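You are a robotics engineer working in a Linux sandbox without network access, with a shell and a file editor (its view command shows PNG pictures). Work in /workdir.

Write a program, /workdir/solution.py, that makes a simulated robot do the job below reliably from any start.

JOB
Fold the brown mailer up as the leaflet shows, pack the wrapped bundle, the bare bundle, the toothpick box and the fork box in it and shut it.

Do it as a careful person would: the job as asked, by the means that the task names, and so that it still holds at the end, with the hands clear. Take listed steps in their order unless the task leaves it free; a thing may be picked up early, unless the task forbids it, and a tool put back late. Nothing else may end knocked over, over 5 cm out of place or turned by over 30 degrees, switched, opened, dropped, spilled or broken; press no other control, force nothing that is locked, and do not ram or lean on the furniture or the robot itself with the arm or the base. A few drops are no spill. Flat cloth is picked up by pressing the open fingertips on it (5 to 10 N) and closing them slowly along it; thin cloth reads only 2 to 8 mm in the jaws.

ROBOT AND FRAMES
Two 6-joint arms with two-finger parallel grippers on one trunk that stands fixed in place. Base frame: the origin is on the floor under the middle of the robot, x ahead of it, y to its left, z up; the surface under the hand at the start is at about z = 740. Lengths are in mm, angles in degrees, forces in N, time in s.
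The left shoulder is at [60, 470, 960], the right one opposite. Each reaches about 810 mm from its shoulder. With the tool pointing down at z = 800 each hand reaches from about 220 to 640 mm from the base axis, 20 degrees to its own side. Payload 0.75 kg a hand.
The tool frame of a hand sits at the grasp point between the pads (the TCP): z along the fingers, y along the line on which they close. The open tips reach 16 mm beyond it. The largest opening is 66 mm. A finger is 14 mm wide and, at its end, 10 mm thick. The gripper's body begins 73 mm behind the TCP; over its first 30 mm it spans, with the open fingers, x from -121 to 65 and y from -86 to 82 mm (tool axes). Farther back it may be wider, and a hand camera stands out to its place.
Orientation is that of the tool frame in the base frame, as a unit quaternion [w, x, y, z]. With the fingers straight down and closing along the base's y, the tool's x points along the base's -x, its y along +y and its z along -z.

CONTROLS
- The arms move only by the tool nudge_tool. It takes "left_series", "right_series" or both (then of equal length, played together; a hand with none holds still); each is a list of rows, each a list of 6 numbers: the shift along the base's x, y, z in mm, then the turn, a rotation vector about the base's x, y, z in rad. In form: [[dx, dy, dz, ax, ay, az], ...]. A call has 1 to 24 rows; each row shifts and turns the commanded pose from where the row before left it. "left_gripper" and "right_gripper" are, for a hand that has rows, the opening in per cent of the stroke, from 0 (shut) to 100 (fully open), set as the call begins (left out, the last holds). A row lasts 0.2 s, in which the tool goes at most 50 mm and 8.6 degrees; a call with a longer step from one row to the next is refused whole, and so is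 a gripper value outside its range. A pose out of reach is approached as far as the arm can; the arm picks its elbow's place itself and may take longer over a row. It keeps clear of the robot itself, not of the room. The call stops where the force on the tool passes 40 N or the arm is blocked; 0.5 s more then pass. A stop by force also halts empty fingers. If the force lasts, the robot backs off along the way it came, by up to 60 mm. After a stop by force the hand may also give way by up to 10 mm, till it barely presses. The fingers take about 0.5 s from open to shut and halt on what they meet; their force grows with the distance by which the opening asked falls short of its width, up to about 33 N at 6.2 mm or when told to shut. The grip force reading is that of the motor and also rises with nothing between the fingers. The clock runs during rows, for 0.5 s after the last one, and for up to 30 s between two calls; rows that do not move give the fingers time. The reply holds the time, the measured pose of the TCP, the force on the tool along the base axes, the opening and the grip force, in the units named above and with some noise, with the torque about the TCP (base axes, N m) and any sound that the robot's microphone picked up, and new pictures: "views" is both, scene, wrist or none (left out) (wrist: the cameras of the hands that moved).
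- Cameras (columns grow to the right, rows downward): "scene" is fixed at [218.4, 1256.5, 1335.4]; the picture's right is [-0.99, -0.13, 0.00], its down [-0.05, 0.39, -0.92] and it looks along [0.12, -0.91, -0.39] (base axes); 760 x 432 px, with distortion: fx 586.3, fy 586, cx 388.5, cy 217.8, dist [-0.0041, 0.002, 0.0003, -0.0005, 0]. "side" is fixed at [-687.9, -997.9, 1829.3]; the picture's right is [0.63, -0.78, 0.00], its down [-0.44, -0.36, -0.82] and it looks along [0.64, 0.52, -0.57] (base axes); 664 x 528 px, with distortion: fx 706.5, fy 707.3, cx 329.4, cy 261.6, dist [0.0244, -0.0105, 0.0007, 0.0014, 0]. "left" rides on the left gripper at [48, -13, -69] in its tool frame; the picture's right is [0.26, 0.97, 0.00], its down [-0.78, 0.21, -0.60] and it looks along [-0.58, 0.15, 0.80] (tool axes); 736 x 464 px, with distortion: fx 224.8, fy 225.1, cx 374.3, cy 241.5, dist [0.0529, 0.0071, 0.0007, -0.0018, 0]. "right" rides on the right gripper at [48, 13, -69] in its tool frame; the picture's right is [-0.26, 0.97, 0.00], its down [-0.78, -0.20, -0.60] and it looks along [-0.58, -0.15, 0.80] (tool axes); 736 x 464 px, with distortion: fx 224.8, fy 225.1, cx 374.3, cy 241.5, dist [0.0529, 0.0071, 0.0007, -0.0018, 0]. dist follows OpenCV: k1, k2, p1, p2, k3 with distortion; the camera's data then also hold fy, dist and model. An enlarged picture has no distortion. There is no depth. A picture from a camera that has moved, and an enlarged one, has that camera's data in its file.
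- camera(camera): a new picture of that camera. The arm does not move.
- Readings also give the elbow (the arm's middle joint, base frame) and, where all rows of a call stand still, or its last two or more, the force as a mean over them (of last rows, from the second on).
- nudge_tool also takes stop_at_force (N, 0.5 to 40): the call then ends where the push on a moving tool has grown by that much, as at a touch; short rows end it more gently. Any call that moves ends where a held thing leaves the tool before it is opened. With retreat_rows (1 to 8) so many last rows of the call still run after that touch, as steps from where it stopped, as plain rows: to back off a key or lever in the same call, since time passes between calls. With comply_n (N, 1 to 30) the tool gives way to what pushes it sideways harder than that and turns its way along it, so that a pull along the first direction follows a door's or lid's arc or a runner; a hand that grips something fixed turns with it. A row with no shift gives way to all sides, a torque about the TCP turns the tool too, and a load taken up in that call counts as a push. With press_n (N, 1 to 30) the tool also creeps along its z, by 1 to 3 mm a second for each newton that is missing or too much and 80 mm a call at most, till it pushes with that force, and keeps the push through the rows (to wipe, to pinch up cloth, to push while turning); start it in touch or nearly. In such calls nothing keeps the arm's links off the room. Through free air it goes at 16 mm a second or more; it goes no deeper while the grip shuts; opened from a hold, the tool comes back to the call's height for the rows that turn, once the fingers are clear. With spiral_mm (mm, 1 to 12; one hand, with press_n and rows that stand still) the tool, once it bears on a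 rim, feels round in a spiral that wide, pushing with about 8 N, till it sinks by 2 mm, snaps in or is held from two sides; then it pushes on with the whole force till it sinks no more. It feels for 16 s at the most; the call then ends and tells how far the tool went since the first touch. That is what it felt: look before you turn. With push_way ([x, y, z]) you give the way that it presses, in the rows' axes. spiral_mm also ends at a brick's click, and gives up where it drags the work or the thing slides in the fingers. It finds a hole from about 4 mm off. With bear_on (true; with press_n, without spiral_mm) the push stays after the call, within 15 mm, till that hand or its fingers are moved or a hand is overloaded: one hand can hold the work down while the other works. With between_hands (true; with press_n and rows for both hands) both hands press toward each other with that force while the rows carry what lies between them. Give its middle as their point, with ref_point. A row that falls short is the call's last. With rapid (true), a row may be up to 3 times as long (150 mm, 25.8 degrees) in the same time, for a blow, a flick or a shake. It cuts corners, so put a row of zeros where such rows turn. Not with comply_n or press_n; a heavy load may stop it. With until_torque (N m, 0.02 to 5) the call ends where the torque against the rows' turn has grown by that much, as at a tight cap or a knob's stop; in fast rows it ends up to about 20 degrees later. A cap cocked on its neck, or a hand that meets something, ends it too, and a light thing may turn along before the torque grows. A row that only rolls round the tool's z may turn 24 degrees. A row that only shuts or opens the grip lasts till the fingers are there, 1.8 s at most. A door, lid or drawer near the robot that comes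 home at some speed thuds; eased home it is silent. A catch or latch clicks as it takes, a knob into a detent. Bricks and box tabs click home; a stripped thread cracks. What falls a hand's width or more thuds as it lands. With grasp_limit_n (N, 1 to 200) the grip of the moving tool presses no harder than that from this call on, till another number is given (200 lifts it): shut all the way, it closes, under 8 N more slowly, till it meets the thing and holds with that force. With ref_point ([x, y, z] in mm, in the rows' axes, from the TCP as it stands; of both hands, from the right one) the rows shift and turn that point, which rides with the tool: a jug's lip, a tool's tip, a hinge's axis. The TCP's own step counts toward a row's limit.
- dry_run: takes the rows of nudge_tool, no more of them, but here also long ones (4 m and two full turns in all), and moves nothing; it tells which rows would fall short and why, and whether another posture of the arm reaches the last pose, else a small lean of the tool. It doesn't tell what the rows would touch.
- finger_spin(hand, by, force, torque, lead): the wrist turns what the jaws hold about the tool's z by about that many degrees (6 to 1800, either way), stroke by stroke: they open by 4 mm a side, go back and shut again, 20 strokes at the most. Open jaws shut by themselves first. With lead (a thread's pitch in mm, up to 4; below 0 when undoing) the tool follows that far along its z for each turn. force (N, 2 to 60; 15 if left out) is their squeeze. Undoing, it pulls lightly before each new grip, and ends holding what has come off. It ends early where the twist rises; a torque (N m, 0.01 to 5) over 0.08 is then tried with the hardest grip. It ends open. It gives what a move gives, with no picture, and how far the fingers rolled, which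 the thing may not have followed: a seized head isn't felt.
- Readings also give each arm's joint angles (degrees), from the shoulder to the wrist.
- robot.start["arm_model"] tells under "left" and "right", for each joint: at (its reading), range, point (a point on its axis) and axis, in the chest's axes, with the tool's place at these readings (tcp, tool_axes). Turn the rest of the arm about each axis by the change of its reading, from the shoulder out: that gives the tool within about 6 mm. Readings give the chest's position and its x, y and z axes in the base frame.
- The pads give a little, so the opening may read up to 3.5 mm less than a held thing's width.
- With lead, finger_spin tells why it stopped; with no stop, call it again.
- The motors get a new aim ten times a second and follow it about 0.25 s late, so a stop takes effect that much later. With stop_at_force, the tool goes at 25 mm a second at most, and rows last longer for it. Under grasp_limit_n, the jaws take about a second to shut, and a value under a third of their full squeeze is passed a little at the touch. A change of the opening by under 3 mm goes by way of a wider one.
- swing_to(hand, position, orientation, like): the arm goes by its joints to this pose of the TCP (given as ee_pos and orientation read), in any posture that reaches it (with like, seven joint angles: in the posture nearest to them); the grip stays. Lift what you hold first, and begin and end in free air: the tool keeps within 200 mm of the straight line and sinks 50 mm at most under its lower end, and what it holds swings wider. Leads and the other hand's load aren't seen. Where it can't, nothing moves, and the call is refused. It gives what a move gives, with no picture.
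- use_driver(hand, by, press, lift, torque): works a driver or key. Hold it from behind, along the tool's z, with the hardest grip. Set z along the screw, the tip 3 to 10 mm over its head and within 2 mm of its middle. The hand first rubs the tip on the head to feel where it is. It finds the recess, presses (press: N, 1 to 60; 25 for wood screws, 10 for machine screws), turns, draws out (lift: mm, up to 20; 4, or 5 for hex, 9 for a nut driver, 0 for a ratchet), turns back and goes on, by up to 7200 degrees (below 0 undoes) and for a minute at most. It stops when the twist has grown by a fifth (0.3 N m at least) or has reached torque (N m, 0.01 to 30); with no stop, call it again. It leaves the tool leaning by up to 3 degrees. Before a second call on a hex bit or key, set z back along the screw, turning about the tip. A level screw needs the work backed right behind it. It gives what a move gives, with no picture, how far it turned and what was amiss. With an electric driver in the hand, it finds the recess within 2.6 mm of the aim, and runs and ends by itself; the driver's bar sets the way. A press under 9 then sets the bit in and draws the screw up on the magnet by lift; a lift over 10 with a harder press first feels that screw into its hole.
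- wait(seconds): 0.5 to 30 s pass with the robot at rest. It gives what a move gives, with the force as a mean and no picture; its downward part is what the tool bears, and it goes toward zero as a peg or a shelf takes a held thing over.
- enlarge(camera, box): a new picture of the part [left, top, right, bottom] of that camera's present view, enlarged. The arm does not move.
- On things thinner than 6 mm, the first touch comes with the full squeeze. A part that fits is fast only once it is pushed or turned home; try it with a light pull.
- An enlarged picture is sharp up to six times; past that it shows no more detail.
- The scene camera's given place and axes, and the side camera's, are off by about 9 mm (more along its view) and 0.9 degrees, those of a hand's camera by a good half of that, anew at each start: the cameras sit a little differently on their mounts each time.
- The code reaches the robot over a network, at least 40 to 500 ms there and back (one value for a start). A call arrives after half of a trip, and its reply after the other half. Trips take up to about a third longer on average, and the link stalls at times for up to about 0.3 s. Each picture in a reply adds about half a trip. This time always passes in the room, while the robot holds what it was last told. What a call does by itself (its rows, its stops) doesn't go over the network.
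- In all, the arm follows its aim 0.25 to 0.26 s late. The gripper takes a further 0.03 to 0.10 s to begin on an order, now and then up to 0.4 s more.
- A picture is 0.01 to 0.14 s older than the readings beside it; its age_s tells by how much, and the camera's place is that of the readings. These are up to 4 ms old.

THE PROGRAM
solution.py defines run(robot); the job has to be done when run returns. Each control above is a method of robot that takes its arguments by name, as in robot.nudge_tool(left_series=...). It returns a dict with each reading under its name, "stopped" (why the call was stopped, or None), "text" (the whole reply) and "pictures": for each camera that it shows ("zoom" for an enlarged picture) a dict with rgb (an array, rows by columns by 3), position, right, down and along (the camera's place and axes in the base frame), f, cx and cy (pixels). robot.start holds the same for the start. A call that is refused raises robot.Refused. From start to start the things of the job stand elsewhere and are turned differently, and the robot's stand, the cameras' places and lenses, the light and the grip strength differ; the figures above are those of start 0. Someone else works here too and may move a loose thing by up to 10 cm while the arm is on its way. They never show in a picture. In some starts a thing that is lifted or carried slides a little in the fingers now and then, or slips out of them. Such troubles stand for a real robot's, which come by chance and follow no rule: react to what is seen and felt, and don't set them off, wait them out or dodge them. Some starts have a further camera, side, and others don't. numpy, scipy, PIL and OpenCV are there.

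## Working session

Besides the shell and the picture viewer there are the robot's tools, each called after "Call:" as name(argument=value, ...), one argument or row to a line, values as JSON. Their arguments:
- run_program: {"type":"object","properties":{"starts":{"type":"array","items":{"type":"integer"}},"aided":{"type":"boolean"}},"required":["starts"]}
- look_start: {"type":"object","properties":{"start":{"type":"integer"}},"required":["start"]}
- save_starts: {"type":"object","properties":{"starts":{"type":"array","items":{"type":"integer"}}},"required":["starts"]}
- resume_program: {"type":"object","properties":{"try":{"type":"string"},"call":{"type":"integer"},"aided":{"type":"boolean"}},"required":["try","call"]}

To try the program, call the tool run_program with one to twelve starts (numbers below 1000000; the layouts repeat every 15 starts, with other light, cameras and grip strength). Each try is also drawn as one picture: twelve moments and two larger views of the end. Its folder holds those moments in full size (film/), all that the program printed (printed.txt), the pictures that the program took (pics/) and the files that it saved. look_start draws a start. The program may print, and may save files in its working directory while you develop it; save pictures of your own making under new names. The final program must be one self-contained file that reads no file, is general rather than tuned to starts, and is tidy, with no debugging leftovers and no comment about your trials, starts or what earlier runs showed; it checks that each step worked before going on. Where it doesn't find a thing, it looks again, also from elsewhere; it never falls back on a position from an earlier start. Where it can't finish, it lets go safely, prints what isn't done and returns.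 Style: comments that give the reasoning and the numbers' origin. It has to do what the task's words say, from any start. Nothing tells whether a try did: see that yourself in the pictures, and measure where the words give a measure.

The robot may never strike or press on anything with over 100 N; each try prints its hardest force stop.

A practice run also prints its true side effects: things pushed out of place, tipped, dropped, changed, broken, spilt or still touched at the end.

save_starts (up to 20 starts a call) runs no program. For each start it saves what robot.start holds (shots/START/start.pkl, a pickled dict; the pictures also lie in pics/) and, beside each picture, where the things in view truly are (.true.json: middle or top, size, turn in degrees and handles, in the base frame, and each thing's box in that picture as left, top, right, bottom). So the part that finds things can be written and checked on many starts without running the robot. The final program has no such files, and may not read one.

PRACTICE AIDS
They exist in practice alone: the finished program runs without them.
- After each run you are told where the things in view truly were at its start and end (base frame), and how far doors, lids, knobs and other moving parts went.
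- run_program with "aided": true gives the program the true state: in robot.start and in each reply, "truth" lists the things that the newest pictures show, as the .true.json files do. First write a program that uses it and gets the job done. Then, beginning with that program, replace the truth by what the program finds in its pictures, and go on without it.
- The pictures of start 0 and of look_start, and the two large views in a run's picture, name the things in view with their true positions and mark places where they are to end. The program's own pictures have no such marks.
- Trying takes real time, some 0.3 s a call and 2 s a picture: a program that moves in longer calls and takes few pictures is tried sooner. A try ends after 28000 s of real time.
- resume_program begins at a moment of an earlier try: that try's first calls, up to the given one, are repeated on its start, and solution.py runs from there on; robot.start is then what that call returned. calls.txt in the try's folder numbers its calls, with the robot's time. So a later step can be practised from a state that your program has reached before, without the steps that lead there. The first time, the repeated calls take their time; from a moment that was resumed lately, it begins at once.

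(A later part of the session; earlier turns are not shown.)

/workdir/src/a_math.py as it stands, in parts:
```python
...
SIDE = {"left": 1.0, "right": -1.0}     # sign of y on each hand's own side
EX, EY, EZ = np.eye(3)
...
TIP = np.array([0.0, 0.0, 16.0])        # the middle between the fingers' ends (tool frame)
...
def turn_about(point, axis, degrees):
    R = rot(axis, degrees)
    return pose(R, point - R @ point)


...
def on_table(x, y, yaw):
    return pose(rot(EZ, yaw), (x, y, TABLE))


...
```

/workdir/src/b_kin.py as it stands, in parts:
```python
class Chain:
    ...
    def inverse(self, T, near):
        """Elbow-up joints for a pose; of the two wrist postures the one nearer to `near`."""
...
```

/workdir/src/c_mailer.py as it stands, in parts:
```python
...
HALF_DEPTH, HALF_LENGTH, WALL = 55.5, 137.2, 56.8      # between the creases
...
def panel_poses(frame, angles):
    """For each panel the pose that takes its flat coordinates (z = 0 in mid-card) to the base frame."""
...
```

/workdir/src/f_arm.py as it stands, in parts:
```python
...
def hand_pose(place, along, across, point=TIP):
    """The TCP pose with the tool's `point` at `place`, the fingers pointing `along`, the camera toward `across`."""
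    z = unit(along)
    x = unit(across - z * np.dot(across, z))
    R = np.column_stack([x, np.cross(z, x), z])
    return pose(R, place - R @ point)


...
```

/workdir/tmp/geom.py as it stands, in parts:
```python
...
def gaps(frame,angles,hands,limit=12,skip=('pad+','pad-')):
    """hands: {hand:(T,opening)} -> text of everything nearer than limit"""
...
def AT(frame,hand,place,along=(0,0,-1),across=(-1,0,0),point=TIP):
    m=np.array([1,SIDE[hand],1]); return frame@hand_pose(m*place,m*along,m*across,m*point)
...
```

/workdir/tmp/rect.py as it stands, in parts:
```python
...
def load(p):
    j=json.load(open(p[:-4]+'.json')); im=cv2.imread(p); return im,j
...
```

```bash
cd /workdir; cat exp/e16.py; cat tmp/geom.py tmp/util.py tmp/snaps.py
```

```text
def go(robot):
    j=LOAD(Cell,robot,'/workdir/runs/007_start4/ck_survey.pkl'); QUIET[0]=1
    X,Y,Z=j.frame[:3,:3].T; L=j.arms['left']
    hold=lambda z:j.at('right',(0,122,z),(0,-0.4,-1),(0,1,0),(7,0,16))
    mv=lambda *a,**k:MV(j,*a,**k)
    H=lambda n:(hold(3),-15*Z+n*Y)
    P=lambda y,z,lean=0,up=0:j.at('left',(0,y,z),(0,-np.tan(np.radians(lean)),-1),(0,-1,0),(7,0,16-up))
    mv({'right':hold(60),'left':P(262,60)},grip={'right':0,'left':0},free=HANDS)
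    mv({'right':[hold(10),hold(3),H(0)]},speed=30)
    def arc(a,n,t=0,up=0,lean=None,r=118):
        c,s=np.cos(np.radians(a)),np.sin(np.radians(a))
        return P(HALF_LENGTH+r*c,r*s,(min(a,20)*0.8 if a<60 else 0) if lean is None else lean,up),-n*Y+t*Z
    def note(tag):
        r=j.reply; A=[NOW(r,'left '+n) for n in ('outer wall','wall top','inner wall')]
        LOG(tag,'e%.1f'%((tip_of(L.pose)-tip_of(L.goal))@-Y),'z%.1f'%(tip_of(L.pose)[2]-740),np.array(A),ANG(r).split('|')[1]); return A[0]
    N=5
    for k in range(3):
        mv({'left':P(262,5,-8),'right':H(0)},speed=40,free=['left'])
        mv({'left':[P(260,0,-8),(P(260,0,-8),-3*Z),(P(255,0,-8),-2*Z)],'right':H(0)},speed=15)
        mv({'left':arc(0,N,-1,0,-8),'right':H(N*.6)},speed=10); note('butt')
        mv({'left':[arc(A,N,0,0,-8) for A in (1,2,3,4,5,6)],'right':H(N*.6)},speed=10); note('pre')
        mv({'left':[arc(3,N,0,0,-8),arc(3,0,0,0,-8),P(261,6)],'right':H(0)},speed=15); note('let')
        mv({'left':[P(260,0),(P(260,0),-3*Z),(P(255,0),-2*Z)],'right':H(0)},speed=15)
        mv({'left':arc(0,N,-1),'right':H(N*.6)},speed=10)
        mv({'left':[arc(A,N,min(A/6,1)) for A in (2,4,6,8,10)],'right':H(N*.6)},speed=15)
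        if note('try')>5: break
        mv({'left':[arc(10,0)[0],P(265,40)],'right':H(0)},speed=40)
    else: raise Trouble('no lift')
    mv({'left':[arc(a,N,1) for a in (20,30,40,50)],'right':H(N*.6)},speed=40); note(50)
    mv({'left':[arc(60,2,0,5,10),arc(70,2,0,15,5),arc(80,2,0,20)],'right':H(1)},speed=40); note(80)
    SAVE(j,'80')
    def way(a): return arc(a,0,0,20)[0] if a<=80 else P(HALF_LENGTH+98*np.cos(np.radians(a)),98*np.sin(np.radians(a)))
    at=80
    for top,hold_s in ((100,0),(100,60),(125,0),(150,0),(150,60),(175,0)):
        mv({'left':[way(a) for a in np.linspace(at,top,8)],'right':H(1)},speed=80); m=note('top %d'%top)
        for k in range(hold_s//30): j.reply=j.robot.wait(seconds=30); m=note('held')
        if top==150 and not hold_s: SNAP(j,'150',(0,100,60),550)
        at=max(35,top*0.6-20)
        mv({'left':[way(a) for a in np.linspace(top,at,8)],'right':H(0)},speed=80); note('rest')
    j.reply=j.robot.wait(seconds=30); note('later')
    SNAP(j,'end',(0,100,60),550)
exec(open('/workdir/tmp/util.py').read())
from scipy.spatial import cKDTree, ConvexHull
def _box(x,y,z): return np.array([(a,b,c) for a in x for b in y for c in z],float)
def _surf(V,d=3.5):
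    H=ConvexHull(V); out=[]
    for t in V[H.simplices]:
        n=int(max(np.linalg.norm(t[0]-t[1]),np.linalg.norm(t[0]-t[2]),np.linalg.norm(t[1]-t[2]))/d)+1
        a,b=np.meshgrid(np.arange(n+1),np.arange(n+1)); k=a+b<=n
        out.append(t[0]+a[k,None]/n*(t[1]-t[0])+b[k,None]/n*(t[2]-t[0]))
    P=np.concatenate(out); return P[np.unique(np.round(P/(d*.7)).astype(int),axis=0,return_index=True)[1]]
PAD=_box((-7,7),(0,9.5),(16,-12))
FING=np.concatenate([_box((-1,7),(0.5,2),(14,)),_box((-22,20),(5,23),(-35,)),_box((-28,27),(6.5,27),(-52,)),_box((-19,20),(7,27),(-73,))])
def _cyl(r,z0,z1): return np.array([(r*np.cos(a),r*np.sin(a),z) for a in np.arange(8)*np.pi/4 for z in (z0,z1)])
def _fixed(s): return {'rail':_box((-21,21),(-82,82),(-73,-99)),'plate':_box((-34,34),(-35,35),(-95,-99)),'cube':_box((39,65),(-s*13-13,-s*13+13),(-67,-93)),'motor':_box((-39,14),(-23,23),(-88,-133)),
   'd405':np.array([(x,y,z) for x,z in ((-118,-114),(-103,-90),(-62,-113),(-76,-138),(-38,-133),(-38,-115)) for y in (-23,23)],float),'wrist':_cyl(40,-133,-225)}
_S={'pad':_surf(PAD,2),'fing':_surf(FING)}; _F={h:{k:(V,_surf(V,4.5)) for k,V in _fixed(SIDE[h]).items()} for h in HANDS}
_FORE=_cyl(36,0,300); _FORES=_surf(_FORE,9)
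_start=pickle.load(open('/workdir/shots/0/start.pkl','rb')); CH={h:Chain(_start,h) for h in HANDS}; Q0={h:read_joints(_start,h) for h in HANDS}
def parts(hand,T,g=0,q=None):
    out={}
    for s,n in ((1,'+'),(-1,'-')):
        for k,V in (('pad',PAD),('fing',FING)): out[k+n]=tuple(apply(T,(P+[0,g/2,0])*[1,s,1]) for P in (V,_S[k]))
    for k,(V,S) in _F[hand].items(): out[k]=(apply(T,V),apply(T,S))
    q=CH[hand].inverse(T,Q0[hand] if q is None else q); _,ax,pt=CH[hand].frames(q)
    F=hand_pose(pt[2],pt[3]-pt[2],ax[1],np.zeros(3)); out['fore']=(apply(F,_FORE),apply(F,_FORES))
    return out,q
_DT={n:cv2.distanceTransform((PANEL_MAP!=k).astype(np.uint8),cv2.DIST_L2,5)/MAP_SCALE for k,n in enumerate(NAMES)}
def card_gap(P,poses,names=NAMES):
    best=(1e9,None)
    for n in names:
        L=apply(inv(poses[n]),P); c=(L[:,:2]-MAP_ORIGIN)*MAP_SCALE; cc=np.clip(c,0,np.array(PANEL_MAP.shape[::-1])-1); i=np.round(cc).astype(int)
        d=np.hypot(_DT[n][i[:,1],i[:,0]]+np.linalg.norm(c-cc,axis=1)/MAP_SCALE,np.maximum(np.abs(L[:,2])-1.5,0)).min()
        if d<best[0]: best=(d,n)
    return best
def gaps(frame,angles,hands,limit=12,skip=('pad+','pad-')):
    """hands: {hand:(T,opening)} -> text of everything nearer than limit"""
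    poses=panel_poses(frame,angles); out=[]; PP={}
    for h,(T,g) in hands.items():
        P,q=parts(h,T,g); PP[h]=P; m=CH[h].margin(T,q); o=[]
        if m<limit or abs(q[4])<12: o.append('LIMIT %.0f q=%s'%(m,np.round(q).astype(int)))
        for k,(V,S) in P.items():
            if k in skip: continue
            d,n=card_gap(S,poses)
            if d<(limit if k[:4]!='fing' else 1.5): o.append('%s/%s %.0f'%(k,n,d))
            z=S[:,2].min()-TABLE
            if k[:4]!='fing' and z<25+limit/2: o.append('%s/table %.0f'%(k,z))
            st=np.maximum(S[:,0]-160,S[:,2]-838).min()
            if st<limit: o.append('%s/stand %.0f'%(k,st))
            lf=np.maximum(np.maximum(640-S[:,0],S[:,1]+80),S[:,2]-980).min()
            if lf<limit: o.append('%s/leaflet %.0f'%(k,lf))
        out.append(h[0].upper()+': '+', '.join(o))
    if len(PP)==2:
        A,B=[np.concatenate([s for v,s in PP[h].values()]) for h in HANDS]; d,i=cKDTree(A).query(B); k=d.argmin()
        nm=[np.concatenate([[n]*len(s) for n,(v,s) in PP[h].items()]) for h in HANDS]
        if d[k]<limit+15: out.append('hands %s/%s %.0f'%(nm[0][i[k]],nm[1][k],d[k]))
    return ' | '.join(out)
def show(frame,angles,hands,az=-60,el=25,size=480,span=520,centre=(0,0,70),text=''):
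    d=np.array([np.cos(np.radians(az))*np.cos(np.radians(el)),np.sin(np.radians(az))*np.cos(np.radians(el)),np.sin(np.radians(el))]); d=frame[:3,:3]@d
    r=unit(np.cross(EZ,d)); u=np.cross(d,r); c=apply(frame,centre); Z=np.full((size,size),-1e9); im=np.full((size,size,3),255,np.uint8)
    yy,xx=np.mgrid[:size,:size]
    def face(V,col):
        n=np.cross(V[1]-V[0],V[2]-V[0])
        if np.linalg.norm(n)<1e-6: n=np.cross(V[2]-V[0],V[-1]-V[0])
        n=unit(n); p=np.c_[(V-c)@r,-(V-c)@u]*size/span+size/2; m=np.zeros((size,size),np.uint8); cv2.fillPoly(m,[np.round(p).astype(np.int32)],1)
        if abs(n@d)<0.03: cv2.polylines(im,[np.round(p).astype(np.int32)],True,tuple(int(x*.6) for x in col),2); return
        k=m>0; z=((V[0]-c)@n-((xx[k]-size/2)*(r@n)-(yy[k]-size/2)*(u@n))*span/size)/(n@d); w=z>Z[k]
        idx=tuple(a[w] for a in np.nonzero(k)); Z[idx]=z[w]; im[idx]=np.array(col)*(0.55+0.45*abs(n@unit([.3,.5,.8])))
    P=panel_poses(frame,angles)
    for k,n in enumerate(NAMES): face(apply(P[n],np.c_[PANELS[n][3],np.zeros(len(PANELS[n][3]))]),(120+k*7%30,180+k*13%30,230))
    for h,(T,g) in hands.items():
        for k,(V,S) in parts(h,T,g)[0].items():
            for t in V[ConvexHull(V).simplices]: face(t,(0,0,255) if k[:3]=='pad' else (230,130,90) if h=='left' else (110,190,110))
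    cv2.putText(im,text,(4,16),0,.5,(0,0,0),1); return im
def AT(frame,hand,place,along=(0,0,-1),across=(-1,0,0),point=TIP):
    m=np.array([1,SIDE[hand],1]); return frame@hand_pose(m*place,m*along,m*across,m*point)
TRUTH=[json.load(open('/workdir/shots/%d/pics/000_scene.true.json'%k))['things'] for k in range(15)]
FRAMES=[true_frame(t) for t in TRUTH]
def check(tag,angles,spec,frames=(0,),limit=10):
    """spec: {hand:(args of AT, opening)}"""
    for k in frames:
        F=FRAMES[k] if isinstance(k,int) else k
        print(tag,k if isinstance(k,int) else '',gaps(F,angles,{h:(AT(F,h,*a),g) for h,(a,g) in spec.items()},limit))
def pic(angles,spec,k=0,**kw):
    F=FRAMES[k] if isinstance(k,int) else k
    return show(F,angles,{h:(AT(F,h,*a),g) for h,(a,g) in spec.items()},**kw)
import json, glob, pickle, sys
sys.path.insert(0,'/workdir/tmp')
for _f in sorted(glob.glob('/workdir/src/[a-y]_*.py')): exec(compile(open(_f).read(),_f,'exec'))
np.set_printoptions(precision=2,suppress=True,linewidth=200)
def loadpic(p):
    j=json.load(open(p[:-4]+'.json')); j['rgb']=cv2.imread(p)[...,::-1]; return j
def true_frame(things):
    T={t['name']:t for t in things}
    c=np.array(T['brown mailer']['centre'][:2]); yaw=np.radians(T['brown mailer']['yaw']+90)
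    F={'left inner wall':(0,201),'right inner wall':(0,-201),'left outer wall':(0,137.2),'right outer wall':(0,-137.2),'left wall top':(0,194.4),'right wall top':(0,-194.4),'front wall':(-55.5,0),'back wall':(55.5,0),'left front ear':(-84.7,133.8),'right front ear':(-84.7,-133.8),'left back ear':(84.7,133.8),'right back ear':(84.7,-133.8)}
    A=[(0,0)];B=[c]
    for n,p in F.items():
        if 'brown mailer '+n in T: A.append(p);B.append(T['brown mailer '+n]['pivot'][:2])
    A=np.array(A,float);B=np.array(B,float); a=A-A.mean(0); b=B-B.mean(0)
    yaw=np.arctan2((a[:,0]*b[:,1]-a[:,1]*b[:,0]).sum(),(a*b).sum()); R=rot(EZ,np.degrees(yaw))
    return pose(R,np.append(B.mean(0)-R[:2,:2]@A.mean(0),740))
def draw(view,frame,angles,im=None,col=(0,255,0),scale=1):
    if im is None: im=cv2.resize(np.ascontiguousarray(view.rgb[...,::-1]),None,fx=scale,fy=scale,interpolation=cv2.INTER_CUBIC)
    P=panel_poses(frame,angles)
    for n in NAMES:
        c=np.array(PANELS[n][3],float); pts=np.concatenate([np.linspace(a,b,12) for a,b in zip(c,np.roll(c,-1,0))])
        W=apply(P[n],np.c_[pts,np.zeros(len(pts))]); uv,d=view.project(W)
        k,t=cast(P,view.pose[:3,3],W-view.pose[:3,3]); vis=(t>0.985)&(d>5)
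        uv=(uv+0.5)*scale-0.5
        for i in range(len(uv)-1):
            if vis[i] and vis[i+1] and np.abs(uv[i:i+2]).max()<5000: cv2.line(im,tuple(np.round(uv[i]*8).astype(int)),tuple(np.round(uv[i+1]*8).astype(int)),col,1,cv2.LINE_AA,3)
    return im
def tile(ims,cols,path,w=None):
    w=w or ims[0].shape[1]; h=int(ims[0].shape[0]*w/ims[0].shape[1])
    def fit(m):
        k=min(w/m.shape[1],h/m.shape[0]); m=cv2.resize(m,(int(m.shape[1]*k),int(m.shape[0]*k)),interpolation=cv2.INTER_AREA); o=np.zeros((h,w,3),np.uint8); o[:m.shape[0],:m.shape[1]]=m; return o
    ims=[fit(m) for m in ims]
    while len(ims)%cols: ims.append(np.zeros_like(ims[0]))
    cv2.imwrite(path,np.vstack([np.hstack(ims[i:i+cols]) for i in range(0,len(ims),cols)]))
import sys,glob,cv2,numpy as np
d=sorted(glob.glob('/workdir/runs/%s*'%sys.argv[1]))[-1]; fs=sorted(glob.glob(d+'/snap_*.jpg'))
cols=int(sys.argv[3]) if len(sys.argv)>3 else 3
if len(sys.argv)>2 and sys.argv[2]!='all': fs=[d+'/snap_%02d.jpg'%int(i) for i in sys.argv[2].split(',')]
w=min(760,1500//cols); h=int(w*.571)
ims=[cv2.resize(cv2.imread(f),(w,h),interpolation=cv2.INTER_AREA) for f in fs]
while len(ims)%cols: ims.append(np.zeros_like(ims[0]))
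cv2.imwrite('/workdir/tmp/p.png',np.vstack([np.hstack(ims[i:i+cols]) for i in range(0,len(ims),cols)]))
```

View /workdir/start0/pics/000_scene.png

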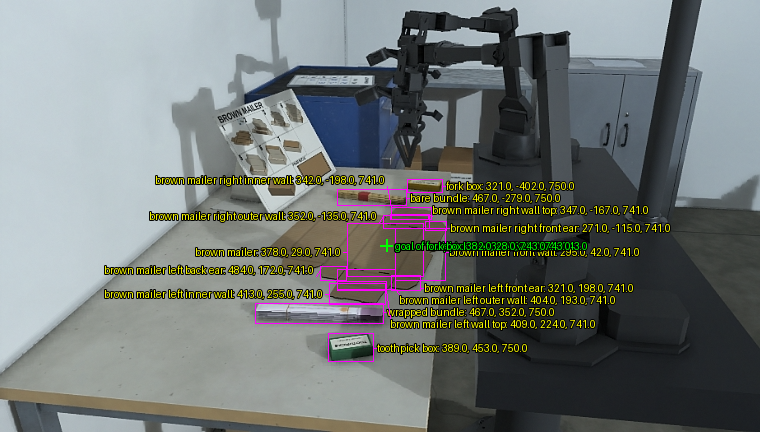

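```bash
cd /workdir; cat exp/e15.py; cat runs/028_start4/log.txt | head -40; cat runs/029_start4/log.txt | tail -30; tail -3 runs/029_start4/calls.txt | cut -c1-200
```

```text
def go(robot):
    j=LOAD(Cell,robot,'/workdir/runs/007_start4/ck_survey.pkl'); QUIET[0]=1
    X,Y,Z=j.frame[:3,:3].T; R=j.arms['right']
    hold=lambda z:j.at('left',(92,35,z))
    mv=lambda *a,**k:MV(j,*a,**k)
    H=lambda n:(hold(3),-15*Z-n*X)
    mv({'right':j.at('right',(-120,100,90),(0,0,-1),(1,0,0))},grip={'right':0})
    mv({'left':hold(30)},grip={'left':0},free=['left'])
    mv({'left':[hold(3),H(0)]},speed=20)
    P=lambda x,z,lean=0,up=0:j.at('right',(x,35,z+2),(np.tan(np.radians(lean)),0,-1),(1,0,0),(7,0,16-up))
    def arc(a,n,t=0,up=0):
        c,s=np.cos(np.radians(a)),np.sin(np.radians(a))
        return P(HALF_DEPTH-167.5*c,167.5*s,min(a,30)*0.8,up),n*X+t*Z
    def note(tag):
        r=j.reply; p=apply(inv(j.frame),tip_of(R.pose)); rad=unit((tip_of(R.pose)-R.chain.shoulder)*[1,1,0])
        LOG(tag,'e%.1f'%((tip_of(R.pose)-tip_of(R.goal))@X),'Ft %.1f'%(R.force@np.cross(rad,EZ)),'b %.1f f %.1f'%(NOW(r,'back wall'),NOW(r,'front wall')),ANG(r).split('|')[1])
    mv({'right':P(-120,60),'left':H(0)},grip={'right':0},free=['right'])
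    N=6
    def pre(a,n,t=0):
        c,s=np.cos(np.radians(a)),np.sin(np.radians(a))
        return P(HALF_DEPTH-167.5*c,167.5*s,-8),n*X+t*Z
    for k in range(3):
        mv({'right':P(-120,5,-8),'left':H(0)},speed=40,free=['right'])
        mv({'right':[P(-118,0,-8),(P(-118,0,-8),-3*Z),(P(-112,0,-8),-2*Z)],'left':H(0)},speed=15)
        mv({'right':pre(0,N,-1),'left':H(N*.6)},speed=10); note('butt')
        mv({'right':[pre(A,N,0) for A in (1,2,3,4,5)],'left':H(N*.6)},speed=10); note('pre')
        mv({'right':pre(2,N),'left':H(N*.6)},speed=15); note('low')
        mv({'right':[pre(2,0),P(-118,6)],'left':H(0)},speed=15); note('let')
        mv({'right':[P(-118,0),(P(-118,0),-3*Z),(P(-112,0),-2*Z)],'left':H(0)},speed=15)
        mv({'right':arc(0,N,-1),'left':H(N*.6)},speed=10); note('butt')
        r=mv({'right':[arc(A,N,min(A/6,1)) for A in (2,4,6,8,10)],'left':H(N*.6)},speed=15); note('try')
        if NOW(r,'back wall')>6: break
        mv({'right':[arc(10,0)[0],P(-125,40)],'left':H(0)},speed=40)
    else: raise Trouble('no lift')
    mv({'right':[arc(a,N,2) for a in (15,20,25,30)],'left':H(N*.6)},speed=40); note(30)
    for a in (25,20,16,12,8,4):
        mv({'right':arc(a,N,1),'left':H(N*.6)},speed=40); note(a)
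        if a==16: mv({'right':[arc(a,0,0)],'left':H(0)},speed=40); note('let'); break
    mv({'right':P(-130,30,10),'left':H(0)},speed=40); note('off'); a0=NOW(j.reply,'back wall'); SAVE(j,'30')
    if a0<4: raise Trouble('flat')
    for top in (45,60):
        T=arc(a0,0,0,8)[0]
        mv({'right':[pose(p=-12*X)@T,T,arc(a0,4,0,8)],'left':[H(0),H(0),H(2)]},speed=40); note('grab')
        for A in np.array_split(np.arange(a0+4,top+1,4)[:-1].tolist()+[top],4):
            mv({'right':[arc(a,N if a<25 else 3,2,8) for a in A],'left':H(2)},speed=40); note('up %d'%A[-1])
        j.reply=j.robot.wait(seconds=10); note('held')
        for a in np.arange(top-5,0,-5):
            mv({'right':arc(a,2,1,8),'left':H(1)},speed=40); note('down %d'%a)
            if a<top-22: break
        mv({'right':pose(p=-15*X-5*Z)@R.goal,'left':H(0)},speed=25); note('off'); a0=NOW(j.reply,'back wall')
    SNAP(j,'end',(0,0,100),550); SAVE(j,'60')
butt e-0.7 Ft -8.0 b 0.0 f -0.0  379,57,742/-9/0
pre e-0.5 Ft -8.9 b 4.0 f 1.1  379,57,745/-9/4
low e-0.9 Ft -8.0 b 1.6 f 1.2  379,57,743/-9/2
let e0.3 Ft -0.6 b 0.3 f 1.2  379,57,742/-9/0
butt e-0.7 Ft -7.7 b 0.3 f 1.2  379,57,742/-9/0
try e1.2 Ft -8.5 b 8.9 f 2.6  381,56,750/-9/9
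30 e8.4 Ft -5.3 b 30.8 f 5.1  388,55,771/-9/31
25 e9.4 Ft -2.2 b 26.4 f 4.7  386,55,767/-9/27
20 e10.0 Ft -1.6 b 22.9 f 4.4  384,55,764/-9/23
16 e10.5 Ft -1.8 b 20.9 f 3.8  383,55,762/-9/21
let e2.9 Ft 1.3 b 16.7 f 2.7  382,55,758/-9/17
off e0.3 Ft -0.2 b 9.5 f 1.2  380,56,751/-9/10
CHECKPOINT 30 call 26 real 52
grab e0.8 Ft -3.7 b 9.6 f 1.2  380,56,751/-9/10
up 21 e7.7 Ft -7.1 b 24.2 f 2.7  385,55,765/-9/25
up 29 e4.9 Ft -3.3 b 29.1 f 3.6  387,55,769/-9/30
up 37 e5.1 Ft -2.8 b 37.1 f 4.2  391,54,776/-9/38
up 45 e5.9 Ft -1.8 b 44.8 f 4.2  396,53,781/-9/45
held e5.9 Ft -1.8 b 46.2 f 4.2  397,53,782/-9/47
down 40 e3.3 Ft -2.3 b 39.4 f 3.9  392,54,777/-9/40
down 35 e3.9 Ft -1.4 b 34.8 f 3.3  390,54,774/-9/35
down 30 e4.7 Ft -1.0 b 30.4 f 2.6  387,54,770/-9/31
down 25 e5.3 Ft -2.1 b 26.3 f 1.9  385,55,767/-9/27
down 20 e6.0 Ft 1.0 b 22.3 f 1.4  384,55,763/-9/23
off e0.4 Ft 0.2 b 22.0 f 1.4  384,55,763/-9/22
grab e6.7 Ft 1.2 b 24.7 f 1.4  385,55,765/-9/25
up 34 e7.2 Ft -0.8 b 35.9 f 1.4  390,54,775/-9/36
up 42 e6.3 Ft -2.9 b 43.0 f 2.4  395,53,780/-9/43
up 50 e5.9 Ft -1.8 b 50.6 f 3.2  400,53,785/-9/51
up 60 e5.9 Ft 1.4 b 60.8 f 3.3  408,51,790/-9/61
held e5.9 Ft 1.4 b 61.4 f 3.3  408,51,791/-9/62
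down 55 e4.2 Ft -4.7 b 54.8 f 3.1  403,52,787/-9/55
down 50 e4.6 Ft -4.9 b 49.7 f 3.0  399,53,784/-9/50
down 45 e5.1 Ft 0.8 b 45.5 f 2.9  396,53,782/-9/46
down 40 e5.5 Ft -1.6 b 40.6 f 2.3  393,54,778/-9/41
down 35 e6.0 Ft -0.6 b 36.1 f 1.9  390,54,775/-9/36
off e0.8 Ft -0.5 b 31.3 f 1.4  388,54,771/-9/32
SNAP 1 end back=31.3 front=1.4 lid=0.5 Louter=1.3 Router=1.1 | 388,54,771/-9/32
CHECKPOINT 60 call 51 real 115
butt e-0.7 z0.8 [0.0 0.0 0.0]  379,57,741/-9/0
pre e-0.2 z14.2 [1.9 4.8 4.5]  380,57,741/-10/0
let e1.1 z6.6 [0.8 1.3 1.4]  380,56,741/-10/0
try e2.0 z21.1 [5.7 7.8 7.3]  380,56,741/-10/0
50 e7.9 z90.0 [45.2 9.8 8.9]  380,56,742/-10/0
80 e3.1 z98.3 [75.1 7.4 6.6]  380,56,741/-10/0
CHECKPOINT 80 call 18 real 50
top 100 e-0.9 z97.5 [95.4 6.6 5.7]  380,56,741/-10/0
rest e1.1 z55.3 [45.9 1.4 1.4]  380,56,741/-10/0
top 100 e-2.3 z96.7 [96.9 3.4 2.9]  380,56,741/-10/0
held e-2.3 z96.7 [98.5 3.4 2.9]  380,56,741/-10/0
held e-2.3 z96.7 [98.6 3.4 2.9]  380,56,741/-10/0
rest e0.4 z54.8 [56.1 1.4 1.4]  380,56,741/-10/0
top 125 e-1.5 z82.1 [122.6 3.1 2.3]  380,56,741/-10/0
rest e-0.1 z77.1 [63.0 1.4 1.4]  380,56,741/-10/0
top 150 e-2.3 z50.9 [141.0 12.7 10.1]  380,56,741/-10/0
SNAP 1 150 Linner=10.2 Lwall_top=12.8 Louter=141.0 | 380,56,741/-10/0
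rest e0.3 z91.9 [74.0 1.5 1.5]  380,56,741/-10/0
top 150 e-2.0 z51.4 [141.0 12.2 9.8]  380,56,741/-10/0
held e-2.0 z51.4 [141.2 14.1 11.5]  380,56,741/-10/0
held e-2.0 z51.4 [141.0 15.6 12.3]  380,56,741/-10/0
rest e-0.8 z91.1 [83.9 4.6 1.5]  380,56,741/-10/0
top 175 e2.2 z15.1 [140.5 61.5 10.2]  380,56,741/-10/0
rest e-0.2 z98.0 [84.6 29.9 1.5]  380,56,741/-10/0
later e-0.2 z98.0 [84.6 29.9 1.5]  380,56,741/-10/0
SNAP 2 end Linner=1.5 Lwall_top=29.9 Louter=84.6 | 380,56,741/-10/0
35 227.8 s nudge_tool
36 258.5 s wait
37 258.6 s enlarge
```

```bash
cd /workdir; python3 - <<'E'
import json
t=json.load(open('shots/0/pics/000_scene.true.json'))
print(t.keys())
for x in t['things']: print({k:v for k,v in x.items() if k!='box'})
E
```

```text
dict_keys(['time_s', 'things'])
{'name': 'brown mailer', 'centre': [378.0, 29.0, 741.0], 'size': [274.0, 111.0, 3.0], 'yaw': -99.0, 'tilt': 0, 'foot_top_z': [740.0, 743.0]}
{'name': 'wrapped bundle', 'centre': [467.0, 352.0, 750.0], 'size': [26.0, 240.0, 20.0], 'yaw': -87.0, 'tilt': 0, 'foot_top_z': [740.0, 760.0]}
{'name': 'brown mailer inside', 'top': [382.0, 28.0, 743.0], 'size': [230.0, 84.0], 'yaw': -99.0}
{'name': 'bare bundle', 'centre': [467.0, -279.0, 750.0], 'size': [25.0, 205.0, 20.0], 'yaw': -101.0, 'tilt': 0, 'foot_top_z': [740.0, 760.0]}
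{'name': 'toothpick box', 'centre': [389.0, 453.0, 750.0], 'size': [72.0, 40.0, 20.0], 'yaw': 21.0, 'tilt': 0, 'foot_top_z': [740.0, 760.0]}
{'name': 'fork box', 'centre': [321.0, -402.0, 750.0], 'size': [98.0, 40.0, 20.0], 'yaw': -8.0, 'tilt': 0, 'foot_top_z': [740.0, 760.0]}
{'name': 'brown mailer left front ear', 'centre': [321.0, 198.0, 741.0], 'handles': [[328.0, 216.0, 741.0]], 'moves': 'turns', 'axis': [0.99, -0.16, 0.0], 'pivot': [315.0, 174.0, 741.0], 'now': -0.0, 'shut_open': [90.0, 0.0]}
{'name': 'brown mailer front wall', 'centre': [295.0, 42.0, 741.0], 'moves': 'turns', 'axis': [0.16, 0.99, 0.0], 'pivot': [323.0, 37.0, 741.0], 'now': -0.0, 'shut_open': [90.0, 0.0]}
{'name': 'brown mailer left outer wall', 'centre': [404.0, 193.0, 741.0], 'moves': 'turns', 'axis': [0.99, -0.16, 0.0], 'pivot': [399.0, 164.0, 741.0], 'now': 0.0, 'shut_open': [90.0, 0.0]}
{'name': 'brown mailer left wall top', 'centre': [409.0, 224.0, 741.0], 'moves': 'turns', 'axis': [0.99, -0.16, 0.0], 'pivot': [408.0, 221.0, 741.0], 'now': 0.0, 'shut_open': [90.0, 0.0]}
{'name': 'brown mailer left inner wall', 'centre': [413.0, 255.0, 741.0], 'handles': [[417.0, 275.0, 741.0]], 'moves': 'turns', 'axis': [0.99, -0.16, 0.0], 'pivot': [409.0, 227.0, 741.0], 'now': 0.0, 'shut_open': [90.0, 0.0]}
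{'name': 'brown mailer right outer wall', 'centre': [352.0, -135.0, 741.0], 'moves': 'turns', 'axis': [-0.99, 0.16, 0.0], 'pivot': [356.0, -107.0, 741.0], 'now': 0.0, 'shut_open': [90.0, 0.0]}
{'name': 'brown mailer left back ear', 'centre': [484.0, 172.0, 741.0], 'handles': [[483.0, 192.0, 741.0]], 'moves': 'turns', 'axis': [0.99, -0.16, 0.0], 'pivot': [482.0, 148.0, 741.0], 'now': 0.0, 'shut_open': [90.0, 0.0]}
{'name': 'brown mailer right wall top', 'centre': [347.0, -167.0, 741.0], 'moves': 'turns', 'axis': [-0.99, 0.16, 0.0], 'pivot': [347.0, -163.0, 741.0], 'now': 0.0, 'shut_open': [90.0, 0.0]}
{'name': 'brown mailer right front ear', 'centre': [271.0, -115.0, 741.0], 'handles': [[272.0, -134.0, 741.0]], 'moves': 'turns', 'axis': [-0.99, 0.16, 0.0], 'pivot': [273.0, -90.0, 741.0], 'now': -0.0, 'shut_open': [90.0, 0.0]}
{'name': 'brown mailer right inner wall', 'centre': [342.0, -198.0, 741.0], 'handles': [[338.0, -218.0, 741.0]], 'moves': 'turns', 'axis': [-0.99, 0.16, 0.0], 'pivot': [346.0, -170.0, 741.0], 'now': 0.0, 'shut_open': [90.0, 0.0]}
```

```bash
cd /workdir; cat >> tmp/geom.py <<'E'
def ON(frame,angles,hand,panel,place,along,across,point=TIP):
    m=np.array([1,SIDE[hand],1]); P=panel_poses(frame,angles); n=panel if panel in P else hand+' '+panel
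    return P[n]@hand_pose(m*place,m*along,m*across,m*point)
def tilted(F,t): return F@turn_about(np.array([HALF_DEPTH,0,1.5]),EY,t)
CORN=[on_table(x,y,w) for x,y,w in ((380,55,-14),(392,55,-12),(380,-15,11),(392,10,8),(380,0,-15),(385,40,2))]
E
cat > tmp/t21.py <<'E'
exec(open('/workdir/tmp/geom.py').read())
for side,Yp in ((0.0,90),(0.3,60),(0.3,90)):
  print('side',side,Yp)
  for al,t in ((0,31),(35,31),(70,0),(100,0),(130,0)):
    o=[]
    for F in CORN[:4]:
        G=tilted(F,t); A={'front':al,'back':31}
        T=ON(G,A,'right','front',(-86,Yp,0),(1,-side,0),(0,-1,0))
        o.append(gaps(G,A,{'right':(T,3)},10)[3:])
    print(al,t,o)
E
python3 tmp/t21.py
```

```text
side 0.0 90
0 31 ['fing+/front 0, fing-/front 0, rail/stand -7', 'fing+/front 0, fing-/front 0, rail/stand 7', 'fing+/front 0, fing-/front 0', 'fing+/front 0, fing-/front 1']
35 31 ['LIMIT 2 q=[  71   38   79  -27   63 -173], fing+/front 0, fing-/front 0', 'LIMIT -1 q=[  69   38   79  -27   62 -176], fing+/front 0, fing-/front 1', 'fing+/front 0, fing-/front 0', 'fing+/front 0, fing-/front 0']
70 0 ['LIMIT 3 q=[  71   43   80  -24   57 -172], fing+/front 0, fing-/front 1', 'LIMIT -0 q=[  69   43   80  -24   56 -175], fing+/front 0, fing-/front 1', 'fing+/front 0, fing-/front 1', 'fing+/front 0, fing-/front 0']
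100 0 ['fing+/front 0, fing-/front 0', 'fing+/front 0, fing-/front 1', 'fing+/front 1, fing-/front 0', 'fing+/front 0, fing-/front 1']
130 0 ['LIMIT 7 q=[ 46  63  48  34  91 144], fing+/front 0, fing-/front 0', 'LIMIT 2 q=[ 45  68  40  33  96 144], fing+/front 0, fing-/front 0', 'LIMIT 3 q=[ 41  67  41  20 107 120], fing+/front 0, fing-/front 0', 'LIMIT -7 q=[ 42  77  21  24 115 128], fing+/front 0, fing-/front 0']
side 0.3 60
0 31 ['fing+/front 0, fing-/front 0, rail/stand 1', 'fing+/front 0, fing-/front 0', 'fing+/front 0, fing-/front 0', 'fing+/front 0, fing-/front 0']
35 31 ['LIMIT 7 q=[  70   33   89  -33   42 -168], fing+/front 0, fing-/front 0', 'LIMIT 3 q=[  68   33   89  -31   40 -172], fing+/front 0, fing-/front 0', 'fing+/front 0, fing-/front 0', 'fing+/front 0, fing-/front 0']
70 0 ['LIMIT 10 q=[  70   39   90  -31   35 -165], fing+/front 0, fing-/front 1', 'LIMIT 5 q=[  68   39   90  -30   34 -170], fing+/front 0, fing-/front 1', 'fing+/front 0, fing-/front 0', 'fing+/front 0, fing-/front 0']
100 0 ['fing+/front 0, fing-/front 0', 'fing+/front 0, fing-/front 0', 'fing+/front 1, fing-/front 0', 'fing+/front 0, fing-/front 0']
130 0 ['fing+/front 0, fing-/front 0', 'fing+/front 1, fing-/front 0', 'LIMIT 9 q=[ 39  61  54  33  93 117], fing+/front 0, fing-/front 0', 'LIMIT 4 q=[ 40  66  44  35  96 123], fing+/front 0, fing-/front 0']
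side 0.3 90
0 31 ['fing+/front 0, fing-/front 0, rail/stand -6, d405/stand 7', 'fing+/front 0, fing-/front 0, rail/stand 8', 'fing+/front 0, fing-/front 0', 'fing+/front 0, fing-/front 0']
35 31 ['fing+/front 0, fing-/front 1', 'LIMIT 6 q=[  68   29   98  -34   36 -169], fing+/front 0, fing-/front 0', 'fing+/front 0, fing-/front 0', 'fing+/front 0, fing-/front 0']
70 0 ['fing+/front 0, fing-/front 1', 'fing+/front 0, fing-/front 0', 'LIMIT 46 q=[ 52  24 120  -1  10 129], fing+/front 0, fing-/front 0', 'fing+/front 0, fing-/front 0']
100 0 ['fing+/front 0, fing-/front 1', 'fing+/front 0, fing-/front 0', 'fing+/front 0, fing-/front 0', 'fing+/front 0, fing-/front 0']
130 0 ['fing+/front 0, fing-/front 0', 'fing+/front 1, fing-/front 0', 'fing+/front 0, fing-/front 0', 'LIMIT 8 q=[ 37  62  53  34  93 119], fing+/front 1, fing-/front 0']
```

```bash
cd /workdir; cat > tmp/t21.py <<'E'
exec(open('/workdir/tmp/geom.py').read())
def g2(*a): return ', '.join(x for x in gaps(*a).replace('L: ','L, ').replace('R: ','R, ').replace(' | ',', ').split(', ') if not (x.startswith('fing') and any(s in x for s in SK)))
SK=['/front','/tuck']
for side,Yp in ((0.15,85),):
  print('side',side,Yp)
  for al,t in ((12,31),(40,31),(70,0),(100,0),(130,0)):
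    o=[]
    for F in CORN:
        G=tilted(F,t); A={'front':al,'back':31}
        T=ON(G,A,'right','front',(-86,Yp,0),(1,-side,0),(0,1,0))
        o.append(g2(G,A,{'right':(T,3)},10)[3:])
    print(al,t,o)
for yaw in (0,0.3):
  print('yaw',yaw)
  for th in (31,50,70,90,110,135):
    o=[]
    for F in CORN:
        A={'front':77,'back':th}
        T=ON(F,A,'left','tuck',(240,100,0),(yaw,-1,0),(-1,0,0))
        H={'left':(T,3)}
        if th<=90: H['right']=(AT(F,'right',(0,10,3),(0.25,0,-1),(1,0,0)),0)
        o.append(g2(F,A,H,10)[3:])
    print(th,o)
E
python3 tmp/t21.py
```

```text
side 0.15 85
12 31 ['rail/stand -2', '', '', '', 'rail/stand -3', '']
40 31 ['', '', '', '', '', '']
70 0 ['', '', '', '', '', '']
100 0 ['', '', '', '', '', '']
130 0 ['', 'LIMIT 9 q=[ 44  61  54  38  84 -42]', 'LIMIT 8 q=[ 39  62  51  26  99 -62]', 'LIMIT 2 q=[ 40  68  39  28 102 -56]', '', 'LIMIT 3 q=[ 43  67  41  32  98 -49]']
yaw 0
31 ['LIMIT -31 q=[ 15  88  16  90  89 -45], rail/table 15, cube/left wing 9, R, LIMIT 3 q=[ 63  67  36 -14  74 -99]', 'LIMIT -31 q=[ 14  88  16  90  88 -45], rail/table 15, cube/left wing 9, R, LIMIT 1 q=[  62   69   32  -14   75 -103]', 'rail/table 15, cube/left wing 9, R, ', 'LIMIT 7 q=[ 13  63  70 105  75 -76], rail/table 15, cube/left wing 9, R, ', 'LIMIT -53 q=[ 20  87  16  91  85 -44], rail/table 15, cube/left wing 9, R, ', 'LIMIT 2 q=[ 11  68  60  98  79 -69], rail/table 15, cube/left wing 9, R, ']
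50 ['LIMIT -3 q=[ 15  73  37  90  89 -71], cube/left wing 9, R, LIMIT 3 q=[ 63  67  36 -14  74 -99]', 'LIMIT -4 q=[ 14  74  37  91  88 -71], cube/left wing 9, R, LIMIT 1 q=[  62   69   32  -14   75 -103]', 'cube/left wing 9, R, ', 'cube/left wing 9, R, ', 'LIMIT -14 q=[ 20  84  16  91  85 -60], cube/left wing 9, R, ', 'cube/left wing 9, R, ']
70 ['cube/left wing 9, R, LIMIT 3 q=[ 63  67  36 -14  74 -99]', 'cube/left wing 9, R, LIMIT 1 q=[  62   69   32  -14   75 -103]', 'cube/left wing 9, R, ', 'cube/left wing 9, R, ', 'cube/left wing 9, R, ', 'cube/left wing 9, R, ']
90 ['cube/left wing 9, R, LIMIT 3 q=[ 63  67  36 -14  74 -99]', 'cube/left wing 9, R, LIMIT 1 q=[  62   69   32  -14   75 -103]', 'cube/left wing 9, R, ', 'cube/left wing 9, R, ', 'cube/left wing 9, R, ', 'cube/left wing 9, R, ']
110 ['cube/left wing 9', 'cube/left wing 9', 'cube/left wing 9', 'cube/left wing 9', 'cube/left wing 9', 'cube/left wing 9']
135 ['cube/left wing 9', 'cube/left wing 9', 'cube/left wing 9', 'cube/left wing 9', 'cube/left wing 9', 'cube/left wing 9']
yaw 0.3
31 ['LIMIT -12 q=[ 16  82  35 105  80 -60], rail/left wing 5, rail/table -1, cube/left wing 0, wrist/table 23, R, LIMIT 3 q=[ 63  67  36 -14  74 -99]', 'LIMIT -12 q=[ 15  82  35 106  79 -60], rail/left wing 5, rail/table -1, cube/left wing 0, wrist/table 23, R, LIMIT 1 q=[  62   69   32  -14   75 -103]', 'rail/left wing 5, rail/table -1, cube/left wing 0, wrist/table 23, R, ', 'LIMIT 8 q=[ 17  62  82 -52 -76  88], rail/left wing 5, rail/table -1, cube/left wing 0, wrist/table 23, R, ', 'LIMIT -21 q=[ 21  91  16 105  73 -51], rail/left wing 5, rail/table -1, cube/left wing 0, wrist/table 23, R, ', 'LIMIT 5 q=[ 14  65  75 119  78 -85], rail/left wing 5, rail/table -1, cube/left wing 0, wrist/table 23, R, ']
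50 ['LIMIT 1 q=[ 16  69  56 108  87 -86], rail/left wing 5, cube/left wing 0, R, LIMIT 3 q=[ 63  67  36 -14  74 -99]', 'LIMIT 1 q=[ 15  69  56 109  86 -86], rail/left wing 5, cube/left wing 0, R, LIMIT 1 q=[  62   69   32  -14   75 -103]', 'rail/left wing 5, cube/left wing 0, R, ', 'rail/left wing 5, cube/left wing 0, R, ', 'LIMIT -5 q=[ 22  75  43 110  81 -81], rail/left wing 5, cube/left wing 0, R, ', 'rail/left wing 5, cube/left wing 0, R, ']
70 ['rail/left wing 5, cube/left wing 0, R, LIMIT 3 q=[ 63  67  36 -14  74 -99]', 'rail/left wing 5, cube/left wing 0, R, LIMIT 1 q=[  62   69   32  -14   75 -103]', 'rail/left wing 5, cube/left wing 0, R, ', 'rail/left wing 5, cube/left wing 0, R, ', 'LIMIT 6 q=[ 22  64  64 -70 -90  71], rail/left wing 5, cube/left wing 0, R, ', 'rail/left wing 5, cube/left wing 0, R, ']
90 ['LIMIT 4 q=[  16   53   87  -77 -101   41], rail/left wing 5, cube/left wing 0, R, LIMIT 3 q=[ 63  67  36 -14  74 -99]', 'LIMIT 5 q=[  16   53   87  -76 -100   41], rail/left wing 5, cube/left wing 0, R, LIMIT 1 q=[  62   69   32  -14   75 -103]', 'rail/left wing 5, cube/left wing 0, R, ', 'rail/left wing 5, cube/left wing 0, R, ', 'LIMIT 8 q=[ 23  56  80 -73 -97  44], rail/left wing 5, cube/left wing 0, R, ', 'LIMIT 9 q=[ 18  45 108 -65 -96  25], rail/left wing 5, cube/left wing 0, R, ']
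110 ['LIMIT 0 q=[  17   49   99  -84 -105   12], rail/left wing 5, cube/left wing 0', 'LIMIT 1 q=[  16   49   99  -83 -104   12], rail/left wing 5, cube/left wing 0', 'LIMIT 3 q=[ 33  42 122 131  95 172], rail/left wing 5, cube/left wing 0', 'LIMIT -0 q=[ 27  42 119 122  96 175], rail/left wing 5, cube/left wing 0', 'LIMIT 4 q=[  23   52   92  -79 -101   16], rail/left wing 5, cube/left wing 0', 'LIMIT 6 q=[ 21  43 117 -69 -99  -2], rail/left wing 5, cube/left wing 0']
135 ['rail/left wing 5, cube/left wing 0', 'rail/left wing 5, cube/left wing 0', 'rail/left wing 5, cube/left wing 0', 'rail/left wing 5, cube/left wing 0', 'rail/left wing 5, cube/left wing 0', 'rail/left wing 5, cube/left wing 0']
```

```bash
cd /workdir; cat >> tmp/geom.py <<'E'
SK=[]
def g2(*a): return ','.join(x for x in gaps(*a).replace('L: ','L, ').replace('R: ','R, ').replace(' | ',', ').split(', ') if x and not (x.startswith('fing') and any(s in x for s in SK)))
HOME=[on_table(362,y,0) for y in (-15,60)]
E
cat > tmp/t21.py <<'E'
exec(open('/workdir/tmp/geom.py').read())
SK=['/front','/tuck']
for yaw,dip in ((0,0),(0,0.15)):
  print('yaw',yaw,dip)
  for th in (31,50,70,90,110,135):
    o=[]
    for F in HOME:
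        A={'front':77,'back':th}
        T=ON(F,A,'right','tuck',(238,102,0),(yaw,-1,-dip*max(0,(60-th)/29)),(-1,0,0))
        H={'right':(T,3 if th>31 else 40)}
        if th<=90: H['left']=(AT(F,'left',(0,10,3),(0.25,0,-1),(1,0,0)),0)
        o.append(g2(F,A,H,10)); o.append(np.round(CH['right'].inverse(T,np.array([20,60,60,90,80,-60]))).astype(int))
    print(th,*o)
E
python3 tmp/t21.py
```

```text
yaw 0 0
31 R,LIMIT 3 q=[ 15  67  62 100  78 -71],rail/table 14,rail/leaflet 6,d405/leaflet -47,L [ 15  67  62 100  78 -71] R,LIMIT -2 q=[ 22  72  51 103  71 -66],rail/table 14,rail/leaflet 6,d405/leaflet -47,L [ 22  72  51 103  71 -66]
50 R,L [ 16  54  80 101  78 -95] R,L [ 24  58  71 106  71 -91]
70 R,L [  18   43   97  104   78 -121] R,L [  27   46   89  110   71 -118]
90 R,L [  21   34  112  108   79 -148] R,L [  31   38  104  115   72 -146]
110 R [  25   31  125  113   80 -178] R [  36   34  117  122   73 -176]
135 R [ 31  36 136 121  86 142] R [ 43  38 126 132  80 146]
yaw 0 0.15
31 R,rail/table 26,d405/leaflet -37,L [ 16  60  71  98  70 -72] R,LIMIT 6 q=[ 23  64  61 100  63 -67],rail/table 26,d405/leaflet -37,L [ 23  64  61 100  63 -67]
50 R,L [ 16  52  83 102  75 -96] R,L [ 25  56  74 106  68 -92]
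70 R,L [  18   43   97  104   78 -121] R,L [  27   46   89  110   71 -118]
90 R,L [  21   34  112  108   79 -148] R,L [  31   38  104  115   72 -146]
110 R [  25   31  125  113   80 -178] R [  36   34  117  122   73 -176]
135 R [ 31  36 136 121  86 142] R [ 43  38 126 132  80 146]
```

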